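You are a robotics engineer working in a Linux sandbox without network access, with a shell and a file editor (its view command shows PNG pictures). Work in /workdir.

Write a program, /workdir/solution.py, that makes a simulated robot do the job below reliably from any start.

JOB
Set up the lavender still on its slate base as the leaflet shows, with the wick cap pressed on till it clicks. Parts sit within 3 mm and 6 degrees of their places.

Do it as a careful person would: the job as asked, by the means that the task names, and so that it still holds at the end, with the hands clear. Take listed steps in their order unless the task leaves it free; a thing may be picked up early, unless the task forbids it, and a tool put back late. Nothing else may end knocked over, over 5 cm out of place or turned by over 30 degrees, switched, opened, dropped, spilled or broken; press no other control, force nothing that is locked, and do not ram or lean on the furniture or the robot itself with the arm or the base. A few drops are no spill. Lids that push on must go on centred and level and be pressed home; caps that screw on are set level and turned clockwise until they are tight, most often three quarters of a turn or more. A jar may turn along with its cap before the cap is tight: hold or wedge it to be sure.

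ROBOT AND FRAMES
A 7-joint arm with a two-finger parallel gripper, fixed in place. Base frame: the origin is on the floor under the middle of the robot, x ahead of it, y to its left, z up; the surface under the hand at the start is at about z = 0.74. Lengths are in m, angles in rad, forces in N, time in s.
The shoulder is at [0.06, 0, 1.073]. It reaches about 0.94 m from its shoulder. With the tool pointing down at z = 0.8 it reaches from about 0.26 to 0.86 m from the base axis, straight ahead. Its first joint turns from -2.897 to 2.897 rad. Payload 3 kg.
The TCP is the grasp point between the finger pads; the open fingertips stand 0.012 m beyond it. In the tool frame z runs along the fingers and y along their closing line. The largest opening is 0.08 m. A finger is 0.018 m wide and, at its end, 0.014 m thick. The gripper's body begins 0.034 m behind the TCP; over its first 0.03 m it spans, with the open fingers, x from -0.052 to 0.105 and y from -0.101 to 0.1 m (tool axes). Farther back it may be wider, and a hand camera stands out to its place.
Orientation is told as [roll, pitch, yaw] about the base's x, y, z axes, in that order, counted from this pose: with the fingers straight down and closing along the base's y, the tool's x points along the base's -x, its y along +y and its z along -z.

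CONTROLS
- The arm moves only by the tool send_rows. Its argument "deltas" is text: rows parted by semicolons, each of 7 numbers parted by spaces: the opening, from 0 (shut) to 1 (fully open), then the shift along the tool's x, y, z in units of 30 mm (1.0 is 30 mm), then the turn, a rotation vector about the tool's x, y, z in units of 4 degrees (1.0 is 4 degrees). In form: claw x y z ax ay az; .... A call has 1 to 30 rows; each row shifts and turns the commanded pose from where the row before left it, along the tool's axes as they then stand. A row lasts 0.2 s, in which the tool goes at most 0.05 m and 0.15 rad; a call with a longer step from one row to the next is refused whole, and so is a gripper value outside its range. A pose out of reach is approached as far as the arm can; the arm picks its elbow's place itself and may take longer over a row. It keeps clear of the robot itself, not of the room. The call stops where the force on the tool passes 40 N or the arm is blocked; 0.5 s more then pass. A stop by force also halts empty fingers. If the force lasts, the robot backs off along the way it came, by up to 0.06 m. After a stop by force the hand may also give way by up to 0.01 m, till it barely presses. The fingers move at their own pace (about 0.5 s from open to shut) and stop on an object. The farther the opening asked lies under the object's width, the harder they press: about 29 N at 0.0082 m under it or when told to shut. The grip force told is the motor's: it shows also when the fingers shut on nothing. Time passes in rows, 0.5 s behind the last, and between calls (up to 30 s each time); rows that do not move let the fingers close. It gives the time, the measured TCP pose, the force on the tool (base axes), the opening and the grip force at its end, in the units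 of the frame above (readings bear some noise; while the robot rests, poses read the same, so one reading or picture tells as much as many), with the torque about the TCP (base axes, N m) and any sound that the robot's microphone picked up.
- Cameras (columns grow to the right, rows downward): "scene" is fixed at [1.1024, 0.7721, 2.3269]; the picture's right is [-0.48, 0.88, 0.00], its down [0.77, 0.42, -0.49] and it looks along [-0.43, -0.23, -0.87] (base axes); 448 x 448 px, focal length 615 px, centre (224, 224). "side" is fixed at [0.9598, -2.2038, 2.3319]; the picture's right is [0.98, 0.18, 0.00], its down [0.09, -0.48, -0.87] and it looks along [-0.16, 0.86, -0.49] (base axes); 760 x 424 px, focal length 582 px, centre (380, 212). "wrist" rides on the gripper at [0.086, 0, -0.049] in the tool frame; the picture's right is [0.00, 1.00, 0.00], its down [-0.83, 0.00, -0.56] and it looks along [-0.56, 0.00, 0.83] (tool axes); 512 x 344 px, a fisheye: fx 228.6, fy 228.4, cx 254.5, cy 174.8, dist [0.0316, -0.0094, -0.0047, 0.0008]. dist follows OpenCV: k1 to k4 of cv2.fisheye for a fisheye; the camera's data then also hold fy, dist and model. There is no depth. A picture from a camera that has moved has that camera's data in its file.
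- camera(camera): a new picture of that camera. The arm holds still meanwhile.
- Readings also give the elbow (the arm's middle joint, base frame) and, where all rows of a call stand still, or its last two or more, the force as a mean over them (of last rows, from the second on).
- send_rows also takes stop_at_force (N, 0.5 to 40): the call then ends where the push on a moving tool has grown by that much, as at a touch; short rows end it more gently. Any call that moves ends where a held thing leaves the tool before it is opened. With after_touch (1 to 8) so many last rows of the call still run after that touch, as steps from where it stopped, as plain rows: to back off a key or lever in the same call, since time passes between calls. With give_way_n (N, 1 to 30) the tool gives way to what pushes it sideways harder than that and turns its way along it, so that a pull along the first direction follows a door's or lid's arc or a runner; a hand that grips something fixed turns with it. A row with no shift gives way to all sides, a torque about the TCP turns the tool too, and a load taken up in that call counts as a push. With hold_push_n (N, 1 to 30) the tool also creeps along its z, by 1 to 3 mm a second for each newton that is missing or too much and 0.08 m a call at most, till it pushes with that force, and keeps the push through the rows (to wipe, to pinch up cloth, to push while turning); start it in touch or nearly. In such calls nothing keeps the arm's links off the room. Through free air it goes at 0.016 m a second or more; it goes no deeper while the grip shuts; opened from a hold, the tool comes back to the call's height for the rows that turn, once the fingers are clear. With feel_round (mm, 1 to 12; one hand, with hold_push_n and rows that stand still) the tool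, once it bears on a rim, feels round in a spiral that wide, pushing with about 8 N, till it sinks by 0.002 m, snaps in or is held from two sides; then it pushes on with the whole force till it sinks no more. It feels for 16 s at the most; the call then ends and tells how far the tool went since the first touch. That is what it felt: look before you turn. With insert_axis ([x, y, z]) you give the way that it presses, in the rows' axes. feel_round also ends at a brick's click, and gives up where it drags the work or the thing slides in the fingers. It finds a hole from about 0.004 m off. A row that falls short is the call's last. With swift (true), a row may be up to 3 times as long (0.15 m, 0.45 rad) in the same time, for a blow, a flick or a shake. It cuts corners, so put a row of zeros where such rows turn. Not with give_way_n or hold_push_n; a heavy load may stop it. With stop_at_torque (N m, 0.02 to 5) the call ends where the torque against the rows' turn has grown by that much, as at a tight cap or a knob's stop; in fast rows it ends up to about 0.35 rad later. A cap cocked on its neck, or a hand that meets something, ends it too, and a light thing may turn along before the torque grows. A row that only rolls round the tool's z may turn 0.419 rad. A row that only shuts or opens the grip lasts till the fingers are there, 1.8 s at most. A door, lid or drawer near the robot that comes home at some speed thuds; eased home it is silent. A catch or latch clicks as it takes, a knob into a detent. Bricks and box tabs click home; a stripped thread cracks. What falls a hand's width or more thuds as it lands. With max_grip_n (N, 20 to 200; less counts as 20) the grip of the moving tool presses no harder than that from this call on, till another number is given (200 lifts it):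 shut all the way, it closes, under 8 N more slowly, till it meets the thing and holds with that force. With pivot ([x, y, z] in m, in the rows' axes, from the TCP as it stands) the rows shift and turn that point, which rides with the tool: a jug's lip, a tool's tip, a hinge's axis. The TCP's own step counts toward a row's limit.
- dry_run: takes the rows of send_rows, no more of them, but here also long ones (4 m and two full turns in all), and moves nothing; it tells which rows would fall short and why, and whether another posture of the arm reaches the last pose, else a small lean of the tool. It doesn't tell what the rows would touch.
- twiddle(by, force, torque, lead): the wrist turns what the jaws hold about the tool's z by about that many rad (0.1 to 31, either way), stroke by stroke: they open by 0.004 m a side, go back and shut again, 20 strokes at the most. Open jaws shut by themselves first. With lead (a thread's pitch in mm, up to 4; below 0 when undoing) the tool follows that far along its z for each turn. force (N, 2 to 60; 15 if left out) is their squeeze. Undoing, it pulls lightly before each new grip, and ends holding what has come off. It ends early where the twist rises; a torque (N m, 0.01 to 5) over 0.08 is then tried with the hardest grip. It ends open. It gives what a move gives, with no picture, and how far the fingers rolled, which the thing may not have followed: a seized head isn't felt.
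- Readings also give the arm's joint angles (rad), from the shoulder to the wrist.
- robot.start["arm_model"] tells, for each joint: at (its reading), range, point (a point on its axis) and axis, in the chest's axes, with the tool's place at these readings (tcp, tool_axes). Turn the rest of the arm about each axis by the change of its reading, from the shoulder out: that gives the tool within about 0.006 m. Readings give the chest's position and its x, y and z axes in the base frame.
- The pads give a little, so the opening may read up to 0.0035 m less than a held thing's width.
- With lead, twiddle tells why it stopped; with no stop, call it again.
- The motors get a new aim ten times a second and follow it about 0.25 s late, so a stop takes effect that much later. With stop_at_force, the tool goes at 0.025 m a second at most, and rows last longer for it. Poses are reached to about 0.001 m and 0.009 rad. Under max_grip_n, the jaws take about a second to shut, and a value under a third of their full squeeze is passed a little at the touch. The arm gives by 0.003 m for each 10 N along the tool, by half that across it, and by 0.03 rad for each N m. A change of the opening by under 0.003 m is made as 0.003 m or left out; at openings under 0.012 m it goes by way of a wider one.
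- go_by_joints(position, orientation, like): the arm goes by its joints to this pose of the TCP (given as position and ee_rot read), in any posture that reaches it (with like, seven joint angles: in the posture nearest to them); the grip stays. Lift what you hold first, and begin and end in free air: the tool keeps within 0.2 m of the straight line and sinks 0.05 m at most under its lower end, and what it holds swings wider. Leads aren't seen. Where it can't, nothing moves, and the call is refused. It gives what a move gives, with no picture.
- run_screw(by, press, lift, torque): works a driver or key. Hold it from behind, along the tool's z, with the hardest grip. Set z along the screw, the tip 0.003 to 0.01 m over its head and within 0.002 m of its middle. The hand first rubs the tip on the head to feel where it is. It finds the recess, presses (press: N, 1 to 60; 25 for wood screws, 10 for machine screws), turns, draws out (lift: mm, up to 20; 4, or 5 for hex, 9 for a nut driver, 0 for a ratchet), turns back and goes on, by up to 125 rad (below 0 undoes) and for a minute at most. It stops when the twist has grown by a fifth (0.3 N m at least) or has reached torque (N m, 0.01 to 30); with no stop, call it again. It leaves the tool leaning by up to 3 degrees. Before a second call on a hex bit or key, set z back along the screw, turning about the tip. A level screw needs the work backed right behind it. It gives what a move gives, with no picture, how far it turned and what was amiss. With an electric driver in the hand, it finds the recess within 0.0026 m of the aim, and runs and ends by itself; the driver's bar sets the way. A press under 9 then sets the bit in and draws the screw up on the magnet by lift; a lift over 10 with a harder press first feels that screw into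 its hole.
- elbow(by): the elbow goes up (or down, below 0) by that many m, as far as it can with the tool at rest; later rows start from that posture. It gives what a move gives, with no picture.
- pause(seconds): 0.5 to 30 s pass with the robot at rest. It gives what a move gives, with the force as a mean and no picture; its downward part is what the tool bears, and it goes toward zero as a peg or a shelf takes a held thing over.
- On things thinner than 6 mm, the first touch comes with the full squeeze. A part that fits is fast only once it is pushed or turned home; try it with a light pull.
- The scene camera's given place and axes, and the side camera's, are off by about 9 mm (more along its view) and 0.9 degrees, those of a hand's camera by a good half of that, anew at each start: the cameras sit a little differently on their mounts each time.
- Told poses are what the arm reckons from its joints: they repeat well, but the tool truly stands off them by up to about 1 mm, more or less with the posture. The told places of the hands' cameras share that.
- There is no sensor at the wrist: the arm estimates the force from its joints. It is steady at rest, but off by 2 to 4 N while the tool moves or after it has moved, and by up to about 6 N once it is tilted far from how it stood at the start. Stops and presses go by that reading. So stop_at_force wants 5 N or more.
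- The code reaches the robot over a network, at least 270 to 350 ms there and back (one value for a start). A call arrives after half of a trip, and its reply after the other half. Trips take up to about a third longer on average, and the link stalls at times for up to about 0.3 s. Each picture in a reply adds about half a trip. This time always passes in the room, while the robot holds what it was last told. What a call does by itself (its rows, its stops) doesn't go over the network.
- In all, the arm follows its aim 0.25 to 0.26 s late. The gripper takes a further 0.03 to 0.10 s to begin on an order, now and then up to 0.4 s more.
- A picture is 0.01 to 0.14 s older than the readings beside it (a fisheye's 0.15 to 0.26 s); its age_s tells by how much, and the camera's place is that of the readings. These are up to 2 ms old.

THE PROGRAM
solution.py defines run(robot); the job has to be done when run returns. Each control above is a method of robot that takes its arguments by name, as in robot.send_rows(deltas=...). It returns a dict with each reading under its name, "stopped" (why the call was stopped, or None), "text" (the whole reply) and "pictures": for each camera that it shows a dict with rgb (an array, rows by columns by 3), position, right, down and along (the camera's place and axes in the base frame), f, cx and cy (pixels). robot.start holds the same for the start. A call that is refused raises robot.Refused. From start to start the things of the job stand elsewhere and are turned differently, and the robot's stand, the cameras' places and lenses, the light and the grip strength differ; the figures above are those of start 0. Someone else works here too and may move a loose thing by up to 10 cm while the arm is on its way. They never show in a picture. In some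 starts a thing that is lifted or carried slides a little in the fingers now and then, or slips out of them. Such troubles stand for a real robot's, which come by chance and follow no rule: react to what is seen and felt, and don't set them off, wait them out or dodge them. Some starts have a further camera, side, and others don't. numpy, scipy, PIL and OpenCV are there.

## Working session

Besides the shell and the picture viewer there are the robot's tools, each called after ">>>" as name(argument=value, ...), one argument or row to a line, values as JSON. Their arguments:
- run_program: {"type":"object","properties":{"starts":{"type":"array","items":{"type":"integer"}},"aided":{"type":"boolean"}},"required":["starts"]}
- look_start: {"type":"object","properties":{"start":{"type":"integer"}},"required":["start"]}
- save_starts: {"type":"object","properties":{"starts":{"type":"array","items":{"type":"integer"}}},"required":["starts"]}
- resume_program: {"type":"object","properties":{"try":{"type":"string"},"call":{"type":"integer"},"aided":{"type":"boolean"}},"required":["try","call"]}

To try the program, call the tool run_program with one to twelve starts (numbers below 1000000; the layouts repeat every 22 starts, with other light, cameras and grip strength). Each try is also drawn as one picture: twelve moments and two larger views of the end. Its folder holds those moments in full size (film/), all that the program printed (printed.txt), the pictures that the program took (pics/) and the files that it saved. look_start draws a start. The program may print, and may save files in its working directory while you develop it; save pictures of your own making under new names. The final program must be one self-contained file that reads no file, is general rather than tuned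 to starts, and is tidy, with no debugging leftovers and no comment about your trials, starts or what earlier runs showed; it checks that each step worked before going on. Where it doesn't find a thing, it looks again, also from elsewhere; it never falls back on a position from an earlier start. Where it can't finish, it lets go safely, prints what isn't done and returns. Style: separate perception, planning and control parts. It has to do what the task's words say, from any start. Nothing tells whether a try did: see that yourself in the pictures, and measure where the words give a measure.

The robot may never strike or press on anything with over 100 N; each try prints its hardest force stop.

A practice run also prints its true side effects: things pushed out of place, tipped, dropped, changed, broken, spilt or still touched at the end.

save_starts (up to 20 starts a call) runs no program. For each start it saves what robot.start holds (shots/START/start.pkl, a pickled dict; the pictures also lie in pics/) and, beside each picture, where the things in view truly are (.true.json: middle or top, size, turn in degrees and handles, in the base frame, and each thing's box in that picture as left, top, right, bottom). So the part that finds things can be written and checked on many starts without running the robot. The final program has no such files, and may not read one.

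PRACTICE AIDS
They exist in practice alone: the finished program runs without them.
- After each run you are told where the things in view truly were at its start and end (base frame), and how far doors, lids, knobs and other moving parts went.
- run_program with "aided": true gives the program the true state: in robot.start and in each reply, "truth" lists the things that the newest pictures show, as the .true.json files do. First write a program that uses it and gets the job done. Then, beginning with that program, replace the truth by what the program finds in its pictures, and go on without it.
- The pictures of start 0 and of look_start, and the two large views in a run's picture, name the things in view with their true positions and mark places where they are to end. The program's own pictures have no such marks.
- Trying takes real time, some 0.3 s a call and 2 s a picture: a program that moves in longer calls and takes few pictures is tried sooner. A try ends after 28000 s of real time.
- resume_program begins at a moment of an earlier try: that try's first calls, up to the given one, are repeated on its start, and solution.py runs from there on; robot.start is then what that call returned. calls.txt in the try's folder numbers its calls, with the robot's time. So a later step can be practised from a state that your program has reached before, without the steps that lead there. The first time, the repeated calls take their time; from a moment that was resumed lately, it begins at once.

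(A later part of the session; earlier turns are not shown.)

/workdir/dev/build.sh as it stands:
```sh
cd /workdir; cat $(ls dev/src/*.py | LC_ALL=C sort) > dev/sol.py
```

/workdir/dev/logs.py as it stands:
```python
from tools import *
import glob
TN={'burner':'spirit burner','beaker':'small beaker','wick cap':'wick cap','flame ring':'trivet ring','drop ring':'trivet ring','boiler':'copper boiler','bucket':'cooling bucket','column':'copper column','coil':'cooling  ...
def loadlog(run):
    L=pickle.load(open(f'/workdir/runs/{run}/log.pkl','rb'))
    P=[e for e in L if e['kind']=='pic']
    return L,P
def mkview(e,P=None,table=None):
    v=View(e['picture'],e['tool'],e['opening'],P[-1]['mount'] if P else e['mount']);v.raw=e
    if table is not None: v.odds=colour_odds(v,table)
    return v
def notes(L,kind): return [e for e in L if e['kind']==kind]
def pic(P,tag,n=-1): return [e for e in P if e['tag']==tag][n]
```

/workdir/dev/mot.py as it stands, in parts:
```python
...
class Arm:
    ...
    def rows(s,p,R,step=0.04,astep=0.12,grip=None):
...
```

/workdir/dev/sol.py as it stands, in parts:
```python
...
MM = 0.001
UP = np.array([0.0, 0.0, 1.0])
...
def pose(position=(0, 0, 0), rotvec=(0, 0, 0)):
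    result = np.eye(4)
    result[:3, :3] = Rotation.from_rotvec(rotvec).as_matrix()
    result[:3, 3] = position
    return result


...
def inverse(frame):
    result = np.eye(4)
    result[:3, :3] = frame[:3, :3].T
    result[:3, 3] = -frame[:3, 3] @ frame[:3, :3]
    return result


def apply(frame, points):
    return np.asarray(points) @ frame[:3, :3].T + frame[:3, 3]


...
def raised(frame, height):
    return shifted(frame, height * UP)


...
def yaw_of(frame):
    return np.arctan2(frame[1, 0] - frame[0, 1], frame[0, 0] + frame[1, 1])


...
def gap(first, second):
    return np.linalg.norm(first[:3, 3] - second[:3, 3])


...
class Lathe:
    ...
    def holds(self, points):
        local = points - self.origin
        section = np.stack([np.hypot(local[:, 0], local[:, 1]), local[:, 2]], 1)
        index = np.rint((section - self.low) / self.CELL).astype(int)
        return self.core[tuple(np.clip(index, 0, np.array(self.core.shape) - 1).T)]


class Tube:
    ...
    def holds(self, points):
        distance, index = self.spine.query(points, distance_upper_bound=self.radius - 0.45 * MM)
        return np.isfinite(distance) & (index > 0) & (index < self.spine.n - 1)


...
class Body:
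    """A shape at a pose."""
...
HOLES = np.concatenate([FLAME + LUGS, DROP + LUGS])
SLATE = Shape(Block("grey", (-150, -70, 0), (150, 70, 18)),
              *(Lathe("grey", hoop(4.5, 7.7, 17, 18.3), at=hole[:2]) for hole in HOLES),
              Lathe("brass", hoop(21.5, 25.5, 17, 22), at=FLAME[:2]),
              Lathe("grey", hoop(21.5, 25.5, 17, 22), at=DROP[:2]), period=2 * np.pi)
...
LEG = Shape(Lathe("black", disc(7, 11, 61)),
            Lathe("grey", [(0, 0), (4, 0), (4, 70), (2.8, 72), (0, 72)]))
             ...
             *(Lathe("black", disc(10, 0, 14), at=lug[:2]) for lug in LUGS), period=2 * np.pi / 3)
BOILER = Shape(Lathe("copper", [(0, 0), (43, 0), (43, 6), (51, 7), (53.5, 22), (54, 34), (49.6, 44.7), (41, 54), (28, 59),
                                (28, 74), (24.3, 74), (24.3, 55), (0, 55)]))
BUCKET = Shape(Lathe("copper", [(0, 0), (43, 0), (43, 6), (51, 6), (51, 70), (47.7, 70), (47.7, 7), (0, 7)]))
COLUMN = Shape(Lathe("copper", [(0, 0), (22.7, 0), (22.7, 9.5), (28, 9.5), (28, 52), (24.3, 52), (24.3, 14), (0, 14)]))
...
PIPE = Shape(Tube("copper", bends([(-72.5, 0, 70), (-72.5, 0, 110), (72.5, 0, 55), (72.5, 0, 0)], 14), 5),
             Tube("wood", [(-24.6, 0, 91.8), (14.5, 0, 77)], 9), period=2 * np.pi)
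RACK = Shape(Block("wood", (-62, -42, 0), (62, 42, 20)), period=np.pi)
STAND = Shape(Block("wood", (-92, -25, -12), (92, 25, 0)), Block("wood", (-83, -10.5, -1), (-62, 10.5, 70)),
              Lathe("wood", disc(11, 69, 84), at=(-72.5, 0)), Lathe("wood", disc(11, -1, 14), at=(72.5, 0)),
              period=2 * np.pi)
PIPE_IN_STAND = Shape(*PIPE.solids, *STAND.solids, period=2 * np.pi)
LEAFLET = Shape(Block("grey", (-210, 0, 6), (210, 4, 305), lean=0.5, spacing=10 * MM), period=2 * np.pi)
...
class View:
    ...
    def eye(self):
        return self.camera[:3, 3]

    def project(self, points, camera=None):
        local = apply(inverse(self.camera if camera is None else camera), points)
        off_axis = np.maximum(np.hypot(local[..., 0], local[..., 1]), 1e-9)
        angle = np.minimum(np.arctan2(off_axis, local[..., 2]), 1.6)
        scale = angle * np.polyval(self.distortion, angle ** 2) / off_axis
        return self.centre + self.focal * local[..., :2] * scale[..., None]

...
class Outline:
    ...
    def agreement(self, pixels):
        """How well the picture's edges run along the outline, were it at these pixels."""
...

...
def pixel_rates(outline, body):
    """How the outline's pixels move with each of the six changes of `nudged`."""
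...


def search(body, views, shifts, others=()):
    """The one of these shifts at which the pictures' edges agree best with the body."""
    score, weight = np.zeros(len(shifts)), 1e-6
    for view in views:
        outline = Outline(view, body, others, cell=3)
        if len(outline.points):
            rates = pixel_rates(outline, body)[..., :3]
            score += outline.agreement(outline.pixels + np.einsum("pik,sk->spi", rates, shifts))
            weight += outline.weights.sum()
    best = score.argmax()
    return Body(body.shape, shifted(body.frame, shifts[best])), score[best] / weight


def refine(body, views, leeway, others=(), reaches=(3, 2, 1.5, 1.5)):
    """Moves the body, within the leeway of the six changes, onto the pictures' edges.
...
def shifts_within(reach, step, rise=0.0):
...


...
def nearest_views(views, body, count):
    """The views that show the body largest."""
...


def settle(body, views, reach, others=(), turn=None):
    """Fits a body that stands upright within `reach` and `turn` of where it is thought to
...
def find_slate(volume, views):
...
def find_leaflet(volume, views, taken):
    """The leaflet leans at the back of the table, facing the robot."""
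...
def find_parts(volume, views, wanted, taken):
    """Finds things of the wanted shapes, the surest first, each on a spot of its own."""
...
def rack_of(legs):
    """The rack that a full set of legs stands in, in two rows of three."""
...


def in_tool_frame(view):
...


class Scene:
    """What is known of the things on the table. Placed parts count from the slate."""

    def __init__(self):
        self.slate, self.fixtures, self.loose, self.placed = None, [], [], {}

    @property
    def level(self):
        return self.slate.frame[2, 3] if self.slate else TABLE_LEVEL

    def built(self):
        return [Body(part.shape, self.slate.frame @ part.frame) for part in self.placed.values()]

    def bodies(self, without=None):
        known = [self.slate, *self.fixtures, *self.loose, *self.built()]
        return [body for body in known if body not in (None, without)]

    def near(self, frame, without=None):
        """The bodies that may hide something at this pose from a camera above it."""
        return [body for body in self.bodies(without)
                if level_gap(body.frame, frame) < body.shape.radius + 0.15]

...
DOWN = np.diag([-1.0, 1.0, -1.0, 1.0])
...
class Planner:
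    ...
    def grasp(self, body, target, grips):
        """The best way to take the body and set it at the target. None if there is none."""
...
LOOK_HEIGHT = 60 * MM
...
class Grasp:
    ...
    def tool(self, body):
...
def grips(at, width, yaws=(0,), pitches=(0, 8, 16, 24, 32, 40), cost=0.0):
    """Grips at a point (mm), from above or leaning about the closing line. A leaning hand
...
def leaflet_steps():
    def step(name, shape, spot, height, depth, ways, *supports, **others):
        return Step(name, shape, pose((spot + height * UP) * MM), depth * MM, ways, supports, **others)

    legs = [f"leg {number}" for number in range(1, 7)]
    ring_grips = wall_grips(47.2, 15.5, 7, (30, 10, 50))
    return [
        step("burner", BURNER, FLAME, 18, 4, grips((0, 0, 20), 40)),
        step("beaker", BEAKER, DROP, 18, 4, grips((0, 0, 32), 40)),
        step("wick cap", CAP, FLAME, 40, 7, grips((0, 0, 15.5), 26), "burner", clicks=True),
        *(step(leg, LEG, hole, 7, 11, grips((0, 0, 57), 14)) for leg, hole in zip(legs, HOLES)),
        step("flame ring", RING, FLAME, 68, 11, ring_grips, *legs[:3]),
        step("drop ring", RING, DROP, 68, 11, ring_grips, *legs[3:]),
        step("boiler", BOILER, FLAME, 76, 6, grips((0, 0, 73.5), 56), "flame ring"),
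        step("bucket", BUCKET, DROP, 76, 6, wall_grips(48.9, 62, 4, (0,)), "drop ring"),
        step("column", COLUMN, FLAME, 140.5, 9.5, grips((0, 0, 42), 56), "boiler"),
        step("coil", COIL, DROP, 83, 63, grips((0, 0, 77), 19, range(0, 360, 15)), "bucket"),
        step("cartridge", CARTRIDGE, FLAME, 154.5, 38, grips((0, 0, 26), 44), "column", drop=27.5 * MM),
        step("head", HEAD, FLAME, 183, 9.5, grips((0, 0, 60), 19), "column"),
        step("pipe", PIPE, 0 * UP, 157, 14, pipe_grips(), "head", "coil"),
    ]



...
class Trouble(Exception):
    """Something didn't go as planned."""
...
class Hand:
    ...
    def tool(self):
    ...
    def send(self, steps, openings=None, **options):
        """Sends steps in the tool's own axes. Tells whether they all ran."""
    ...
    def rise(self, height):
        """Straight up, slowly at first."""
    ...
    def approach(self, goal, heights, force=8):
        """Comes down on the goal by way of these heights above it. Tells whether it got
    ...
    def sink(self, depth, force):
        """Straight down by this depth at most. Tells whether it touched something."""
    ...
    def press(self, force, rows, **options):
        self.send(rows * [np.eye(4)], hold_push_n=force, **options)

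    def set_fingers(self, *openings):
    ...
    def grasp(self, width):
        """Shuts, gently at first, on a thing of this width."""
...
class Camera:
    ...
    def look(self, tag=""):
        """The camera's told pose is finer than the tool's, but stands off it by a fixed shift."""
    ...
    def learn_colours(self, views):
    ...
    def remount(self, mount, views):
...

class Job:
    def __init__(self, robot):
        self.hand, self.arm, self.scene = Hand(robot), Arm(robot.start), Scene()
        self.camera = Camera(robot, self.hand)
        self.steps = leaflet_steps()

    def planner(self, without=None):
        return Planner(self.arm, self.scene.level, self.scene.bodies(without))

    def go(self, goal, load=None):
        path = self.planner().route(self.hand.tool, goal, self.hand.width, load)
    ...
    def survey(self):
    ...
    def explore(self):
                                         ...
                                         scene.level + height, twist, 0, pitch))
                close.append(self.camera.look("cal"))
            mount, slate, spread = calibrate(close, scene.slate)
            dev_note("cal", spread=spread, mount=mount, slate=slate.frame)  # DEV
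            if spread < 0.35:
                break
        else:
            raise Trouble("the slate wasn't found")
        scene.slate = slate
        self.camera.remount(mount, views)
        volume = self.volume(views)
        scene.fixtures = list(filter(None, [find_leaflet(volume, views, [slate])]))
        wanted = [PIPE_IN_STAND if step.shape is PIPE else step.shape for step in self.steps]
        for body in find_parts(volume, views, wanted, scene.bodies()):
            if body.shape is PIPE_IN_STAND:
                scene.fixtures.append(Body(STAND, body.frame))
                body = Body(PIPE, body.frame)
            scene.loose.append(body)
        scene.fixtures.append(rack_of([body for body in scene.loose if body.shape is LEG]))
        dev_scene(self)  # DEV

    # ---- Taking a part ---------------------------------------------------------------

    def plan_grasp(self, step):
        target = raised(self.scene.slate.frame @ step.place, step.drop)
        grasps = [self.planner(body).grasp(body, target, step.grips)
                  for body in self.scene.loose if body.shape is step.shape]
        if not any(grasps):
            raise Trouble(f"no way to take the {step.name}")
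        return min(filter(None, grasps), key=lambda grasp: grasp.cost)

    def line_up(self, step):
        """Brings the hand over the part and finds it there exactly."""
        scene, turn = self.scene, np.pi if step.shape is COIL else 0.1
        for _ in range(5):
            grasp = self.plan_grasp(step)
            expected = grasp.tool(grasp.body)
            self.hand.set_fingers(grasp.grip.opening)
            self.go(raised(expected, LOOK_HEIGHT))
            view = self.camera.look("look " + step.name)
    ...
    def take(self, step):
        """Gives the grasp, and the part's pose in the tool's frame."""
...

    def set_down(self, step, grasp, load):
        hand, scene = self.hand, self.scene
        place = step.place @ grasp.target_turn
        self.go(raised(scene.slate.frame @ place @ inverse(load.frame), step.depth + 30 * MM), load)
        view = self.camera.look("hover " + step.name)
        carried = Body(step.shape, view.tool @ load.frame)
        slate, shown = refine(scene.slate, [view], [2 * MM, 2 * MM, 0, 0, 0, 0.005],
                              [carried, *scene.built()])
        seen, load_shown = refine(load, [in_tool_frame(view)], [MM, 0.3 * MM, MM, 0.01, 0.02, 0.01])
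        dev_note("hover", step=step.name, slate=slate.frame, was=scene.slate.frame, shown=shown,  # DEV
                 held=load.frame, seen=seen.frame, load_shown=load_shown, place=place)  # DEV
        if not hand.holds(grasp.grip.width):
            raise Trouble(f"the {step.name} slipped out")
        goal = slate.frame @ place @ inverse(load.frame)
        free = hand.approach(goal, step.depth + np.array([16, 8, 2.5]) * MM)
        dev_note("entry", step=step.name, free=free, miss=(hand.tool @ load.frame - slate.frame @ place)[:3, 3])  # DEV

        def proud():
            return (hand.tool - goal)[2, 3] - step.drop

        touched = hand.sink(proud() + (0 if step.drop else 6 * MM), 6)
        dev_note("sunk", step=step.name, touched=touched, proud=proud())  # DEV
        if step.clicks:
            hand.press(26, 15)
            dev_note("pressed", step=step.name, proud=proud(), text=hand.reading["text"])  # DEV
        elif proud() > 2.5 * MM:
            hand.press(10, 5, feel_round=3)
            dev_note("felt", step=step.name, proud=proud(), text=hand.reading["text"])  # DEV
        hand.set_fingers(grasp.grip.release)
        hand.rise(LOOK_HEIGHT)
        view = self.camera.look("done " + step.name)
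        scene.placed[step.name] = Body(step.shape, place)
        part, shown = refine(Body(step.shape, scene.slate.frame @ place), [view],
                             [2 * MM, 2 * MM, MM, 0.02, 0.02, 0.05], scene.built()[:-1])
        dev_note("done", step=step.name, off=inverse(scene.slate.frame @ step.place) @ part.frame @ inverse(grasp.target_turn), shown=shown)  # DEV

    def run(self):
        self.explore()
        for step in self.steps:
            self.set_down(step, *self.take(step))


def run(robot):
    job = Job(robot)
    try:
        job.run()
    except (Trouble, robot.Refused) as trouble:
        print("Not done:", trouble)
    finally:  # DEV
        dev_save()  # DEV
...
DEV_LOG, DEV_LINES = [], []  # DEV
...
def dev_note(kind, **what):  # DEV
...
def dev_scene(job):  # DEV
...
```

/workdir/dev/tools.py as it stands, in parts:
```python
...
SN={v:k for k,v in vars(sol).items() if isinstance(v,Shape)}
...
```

View /workdir/view/m.png

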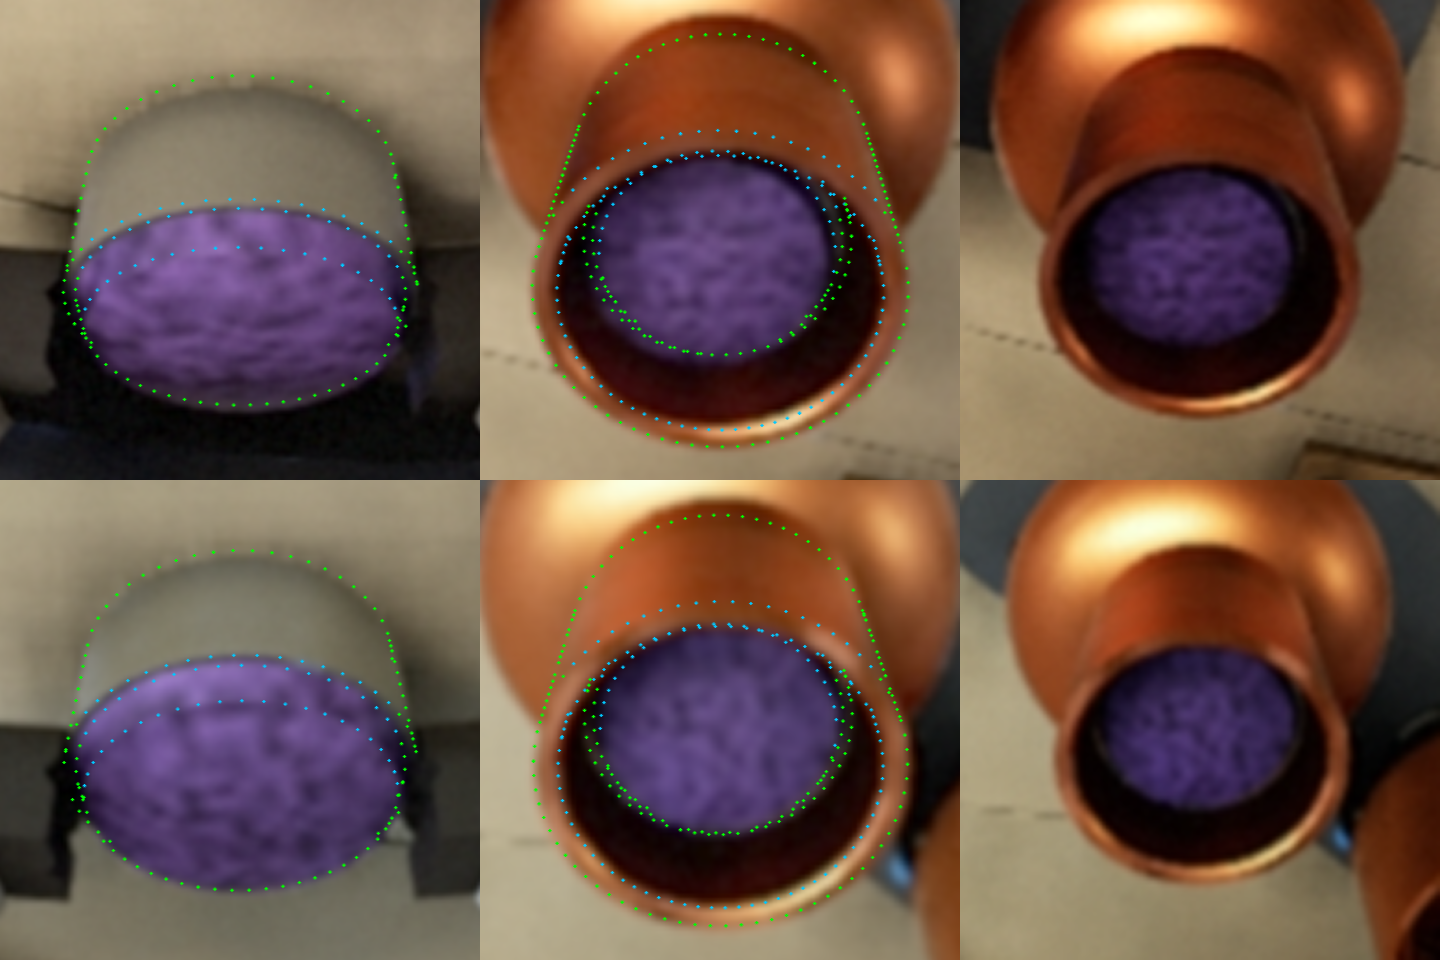

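```bash
cd /workdir
python - <<'EOF'
import re
def sub(p,a,b,n=1):
    s=open(p).read();assert a in s,(p,a);open(p,'w').write(s.replace(a,b))
p='dev/src/d2_parts.py'
sub(p,'FLAME, 76, 6,','FLAME, 74, 8,');sub(p,'DROP, 76, 6,','DROP, 74, 8,')
sub(p,'140.5, 9.5,','139, 9,');sub(p,'DROP, 83, 63, grips((0, 0, 77), 19, range(0, 360, 15))','DROP, 86, 58, coil_grips')
sub(p,'154.5, 38','153, 38');sub(p,'27.5 * MM','26 * MM');sub(p,'183, 9.5','182, 9');sub(p,'157, 14','158, 14')
sub(p,'''    return [
        step("burner"''','''    coil_grips = [grip for yaw in range(-165, 181, 15)
                  for grip in grips((0, 0, 77), 19, (yaw,), cost=max(0, 1.2 - abs(yaw) / 75))]
    return [
        step("burner"''')
p='dev/src/b2_parts.py'
sub(p,'(43, 6), (51, 7), (53.5, 22)','(43, 8), (51, 8), (53.5, 22)')
sub(p,'(43, 6), (51, 6), (51, 70), (47.7, 70), (47.7, 7), (0, 7)','(43, 8), (51, 8), (51, 70), (47.7, 70), (47.7, 12), (0, 12)')
p='dev/src/c1_see.py'
sub(p,'''            rates = pixel_rates(outline, body)[..., :3]
            score += outline.agreement(outline.pixels + np.einsum("pik,sk->spi", rates, shifts))
''','''            points = apply(body.frame, outline.points)
            score += outline.agreement(view.project(points + shifts[:, None]))
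''')
p='dev/src/e1_hand.py'
sub(p,'''        self.send(rows * [np.eye(4)], hold_push_n=force, **options)
''','''        """Pushes straight down with this force for so many rows."""
        self.send(rows * [np.eye(4)], hold_push_n=force,
                  insert_axis=(-UP @ self.tool[:3, :3]).tolist(), **options)

    def heard(self, *sounds):
        return any(sound in str(self.reading.get("heard")) for sound in sounds)
''')
p='dev/src/c4_scene.py'
sub(p,'''class Scene:''','''def fit_load(load, view):
    """Where the view shows the load in the fingers, in which it may have slid or swung."""
    views, leeway = [in_tool_frame(view)], [MM, 0.3 * MM, MM, 0.01, 0.02, 0.01]
    shifts = shifts_within(12 * MM, MM)[:, [0, 2, 1]]
    guess, _ = max((search(Body(load.shape, pose(rotvec=(0, swing, 0)) @ load.frame), views, shifts)
                    for swing in np.radians(range(-12, 13, 3))), key=lambda found: found[1])
    (kept, kept_shown), (moved, moved_shown) = (refine(body, views, leeway) for body in (load, guess))
    dev_note("load", held=load.frame, kept=kept.frame - load.frame + np.eye(4), kept_shown=kept_shown, moved=moved.frame @ inverse(load.frame), moved_shown=moved_shown)  # DEV
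    seen = moved if moved_shown > kept_shown + 0.1 else kept
    return seen if gap(seen.frame, load.frame) > 1.5 * MM else load


class Scene:''')
p='dev/src/f1_job.py'
s=open(p).read()
a=s.index('        scene.slate = slate\n');b=s.index('    # ---- Taking a part')
s=s[:a]+'''        scene.slate = slate
        self.camera.remount(mount, views)
        self.take_stock(views)

    def take_stock(self, views):
        """Finds the slate and the loose parts: where they were, or else anywhere."""
        scene, volume = self.scene, self.volume(views)

        def still_there(body):
            return settle(body, nearest_views(views, body, 3), 4 * MM, scene.bodies(body))[1] > 0.35

        if not still_there(scene.slate):
            scene.slate = find_slate(volume, views) or scene.slate
        scene.loose = list(filter(still_there, scene.loose))
        wanted = [step.shape for step in self.steps if step.name not in scene.placed]
        for body in scene.loose:
            wanted.remove(body.shape)
        wanted = [PIPE_IN_STAND if shape is PIPE else shape for shape in wanted]
        gone = [RACK] * (wanted.count(LEG) == len(HOLES)) + [STAND] * (PIPE_IN_STAND in wanted)
        scene.fixtures = [body for body in scene.fixtures if body.shape not in (LEAFLET, *gone)]
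        scene.fixtures += filter(None, [find_leaflet(volume, views, [scene.slate])])
        for body in find_parts(volume, views, wanted, [body for body in scene.bodies() if body.shape is not RACK]):
            if body.shape is PIPE_IN_STAND:
                scene.fixtures.append(Body(STAND, body.frame))
                body = Body(PIPE, body.frame)
            scene.loose.append(body)
        if RACK in gone:
            scene.fixtures.append(rack_of([body for body in scene.loose if body.shape is LEG]))
        dev_scene(self)  # DEV

'''+s[b:]
a=s.index('    def set_down');b=s.index('def run(robot)')
s=s[:a]+'''    def set_down(self, step, grasp, load):
        hand, scene = self.hand, self.scene
        place = step.place @ grasp.target_turn
        self.go(raised(scene.slate.frame @ place @ inverse(load.frame), step.depth + 30 * MM), load)
        view = self.camera.look("hover " + step.name)
        if not hand.holds(grasp.grip.width):
            raise Trouble(f"the {step.name} slipped out")
        load = fit_load(load, view)
        carried = Body(step.shape, view.tool @ load.frame)
        slate, shown = refine(scene.slate, [view], SLATE_LEEWAY, [carried, *scene.built()])
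        dev_note("hover", step=step.name, slate=slate.frame, was=scene.slate.frame, shown=shown, held=load.frame, place=place)  # DEV
        if shown < 0.5:
            raise Trouble("the slate isn't where it was")
        goal = slate.frame @ place @ inverse(load.frame)
        free = hand.approach(goal, step.depth + np.array([16, 8, 2.5]) * MM)
        dev_note("entry", step=step.name, free=free, miss=(hand.tool @ load.frame - slate.frame @ place)[:3, 3])  # DEV

        def proud():
            return (hand.tool - goal)[2, 3] - step.drop

        touched = hand.sink(proud() + (0 if step.drop else 6 * MM), 6)
        dev_note("sunk", step=step.name, touched=touched, proud=proud())  # DEV
        if step.clicks:
            for force in (12, 18, 24, 29, 29):
                hand.press(force, 4)
                dev_note("pressed", step=step.name, proud=proud(), text=hand.reading["text"])  # DEV
                if hand.heard("snap", "click"):
                    break
        elif proud() > 1.5 * MM:
            hand.press(10, 4)
            dev_note("pushed", step=step.name, proud=proud(), text=hand.reading["text"])  # DEV
            if proud() > 1.5 * MM:
                self.camera.look("stuck " + step.name)  # DEV
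                hand.press(10, 5, feel_round=3)
                dev_note("felt", step=step.name, proud=proud(), text=hand.reading["text"])  # DEV
        hand.set_fingers(grasp.grip.release)
        hand.rise(LOOK_HEIGHT)
        view = self.camera.look("done " + step.name)
        scene.placed[step.name] = Body(step.shape, place)
        slate, shown = refine(scene.slate, [view], SLATE_LEEWAY, scene.built())
        part, shown = refine(Body(step.shape, slate.frame @ place), [view],
                             [2 * MM, 2 * MM, 0.3 * MM, 0.005, 0.005, 0.05], scene.built()[:-1])
        dev_note("done", step=step.name, off=inverse(slate.frame @ step.place) @ part.frame @ inverse(grasp.target_turn), shown=shown, slate=slate.frame, place=place)  # DEV

    def do(self, step):
        for _ in range(3):
            try:
                return self.set_down(step, *self.take(step))
            except Trouble as trouble:
                print(f"{step.name}: {trouble}")
                dev_note("trouble", step=step.name, what=str(trouble))  # DEV
                self.camera.look("trouble")  # DEV
                if self.hand.asked == 0 and self.hand.width > MM:
                    raise
                self.hand.rise(LOOK_HEIGHT)
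                self.take_stock(self.survey())
        raise Trouble(f"the {step.name} isn't in its place")

    def run(self):
        self.explore()
        for step in self.steps:
            self.do(step)


'''+s[b:]
s=s.replace('''

class Job:''','''SLATE_LEEWAY = [2 * MM, 2 * MM, 0, 0, 0, 0.005]


class Job:''')
open(p,'w').write(s)
EOF
sh dev/build.sh; cp dev/sol.py solution.py; python - <<'EOF'
import sys;sys.path.insert(0,'dev')
from logs import *
import sol
L,P=loadlog('008_start0')
print([k for e in L if e['kind']=='call' for k in e['reading'] if 'hear' in k],[e['reading'].get('heard') for e in L if e['kind']=='call' and 'heard' in e['reading']['text']])
for e in notes(L,'hover'):
    st=[s for s in leaflet_steps() if s.name==e['step']][0] if 0 else None
S={s.name:s for s in leaflet_steps()}
t0=time.time()
for e in notes(L,'hover'):
    fit_load(Body(S[e['step']].shape,e['held']),mkview(pic(P,'hover '+e['step'])))
    print(e['step'],sol.DEV_LINES[-1].split('kept=')[1])
print(time.time()-t0)
# direction of coil arm relative to camera
for g in S['coil'].grips[::11*3]: print(round(np.degrees(yaw_of(g.tool@DOWN))),apply(g.tool,(0.086,0,-0.049))*1000,round(g.cost,2))
EOF
```

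```text
['heard'] ['snap']
burner [-0.4, 0.1, -0.3]/[-0.0, 0.2, -0.0] kept_shown=0.7034 moved=[-1.0, 0.0, -0.0]/[-0.0, -0.2, -0.0] moved_shown=0.6996
beaker [-0.2, 0.1, -0.4]/[0.0, 0.1, 0.0] kept_shown=0.75 moved=[-0.9, 0.1, -0.1]/[0.1, -0.3, -0.0] moved_shown=0.7796
wick cap [0.2, 0.0, 0.4]/[-0.0, 0.0, 0.0] kept_shown=0.4642 moved=[3.9, 0.0, -3.1]/[-0.0, 0.0, -0.0] moved_shown=0.5699
leg 1 [-0.2, 0.1, -0.3]/[-0.0, -0.0, -0.0] kept_shown=0.3746 moved=[-2.0, 0.0, 2.1]/[-0.0, -0.0, -0.0] moved_shown=0.4041
leg 2 [-0.1, 0.1, -0.2]/[-0.0, -0.0, 0.0] kept_shown=0.556 moved=[2.0, 0.1, -3.1]/[0.0, -0.0, -0.0] moved_shown=0.546
leg 3 [-0.1, -0.0, -0.2]/[-0.0, -0.0, 0.0] kept_shown=0.6645 moved=[-0.1, 0.1, -0.2]/[0.1, -6.0, 0.0] moved_shown=0.6384
leg 4 [-0.1, 0.2, -0.1]/[-0.0, 0.0, 0.0] kept_shown=0.6325 moved=[-0.0, 0.0, 9.8]/[0.0, -8.9, 0.0] moved_shown=0.5444
leg 5 [-0.2, 0.1, -0.1]/[-0.0, 0.2, 0.0] kept_shown=0.633 moved=[4.1, 0.0, 5.1]/[0.0, -8.9, 0.0] moved_shown=0.6431
leg 6 [-0.0, 0.0, -0.1]/[-0.0, -0.0, 0.0] kept_shown=0.257 moved=[-10.0, -0.0, 3.1]/[-0.1, 12.0, 0.0] moved_shown=0.3329
flame ring [0.4, 0.2, -0.8]/[0.0, -0.0, -0.0] kept_shown=0.77 moved=[0.5, 0.2, -1.0]/[0.1, 0.1, 0.1] moved_shown=0.7924
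drop ring [0.2, 0.1, -0.2]/[0.1, 0.3, 0.0] kept_shown=0.7913 moved=[0.3, 0.1, -0.3]/[-0.1, -0.3, -0.0] moved_shown=0.7913
boiler [0.4, 0.1, -0.2]/[-0.0, -0.1, -0.0] kept_shown=0.6701 moved=[1.1, 0.2, -1.0]/[0.1, -0.1, -0.0] moved_shown=0.6088
bucket [0.2, -0.2, -0.1]/[-0.1, -0.1, -0.0] kept_shown=0.7271 moved=[0.4, 0.1, 0.1]/[0.3, -0.1, -0.0] moved_shown=0.7271
column [-0.1, 0.1, 0.3]/[0.0, -0.1, -0.0] kept_shown=0.6554 moved=[-0.1, 0.2, 0.3]/[0.0, 0.1, -0.0] moved_shown=0.6554
coil [-0.4, 0.1, -0.4]/[-0.1, 0.3, -0.0] kept_shown=0.6992 moved=[-0.6, 0.1, 1.3]/[0.2, 0.5, 0.0] moved_shown=0.6074
cartridge [-0.3, 0.1, -0.5]/[0.0, 0.1, -0.0] kept_shown=0.5676 moved=[-1.2, 0.1, -0.1]/[-0.1, -0.2, -0.0] moved_shown=0.6308
head [0.3, -0.0, -0.2]/[0.0, -0.1, -0.0] kept_shown=0.6716 moved=[-6.1, 0.0, -0.3]/[0.0, 9.0, -0.0] moved_shown=0.6624
pipe [-0.0, 0.0, -0.2]/[-0.1, 0.1, 0.0] kept_shown=0.6063 moved=[1.9, 0.1, -0.0]/[0.1, 6.0, -0.0] moved_shown=0.3856
2.631052017211914
-165 [ 83.07  22.26 126.  ] 0.0
-120 [ 43.    74.48 126.  ] 0.0
-75 [-22.26  83.07 126.  ] 0.2
-30 [-74.48  43.   126.  ] 0.8
15 [-83.07 -22.26 126.  ] 1.0
60 [-43.   -74.48 126.  ] 0.4
105 [ 22.26 -83.07 126.  ] 0.0
150 [ 74.48 -43.   126.  ] 0.0
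```

```bash
cd /workdir; sed -i 's/        load = fit_load(load, view)/        fit_load(load, view)/' dev/src/f1_job.py; sh dev/build.sh; cp dev/sol.py solution.py; python -m pyflakes solution.py 2>/dev/null | head; python - <<'EOF'
import sys;sys.path.insert(0,'dev')
from logs import *
import sol
# offline check of take_stock on logged survey views
L,P=loadlog('008_start0')
class R: start=pickle.load(open('shots/0/start.pkl','rb'))
job=Job(R());V=[mkview(e,P) for e in P[:10]];job.camera.learn_colours(V)
job.scene.slate=Body(SLATE,notes(L,'cal')[-1]['slate'])
for i in range(2):
    t0=time.time();job.take_stock(V);print(len(job.scene.loose),[SN[b.shape] for b in job.scene.fixtures],time.time()-t0)
EOF
```

```text
18 ['LEAFLET', 'STAND', 'RACK'] 22.415185928344727
18 ['STAND', 'RACK', 'LEAFLET'] 6.814396381378174
```

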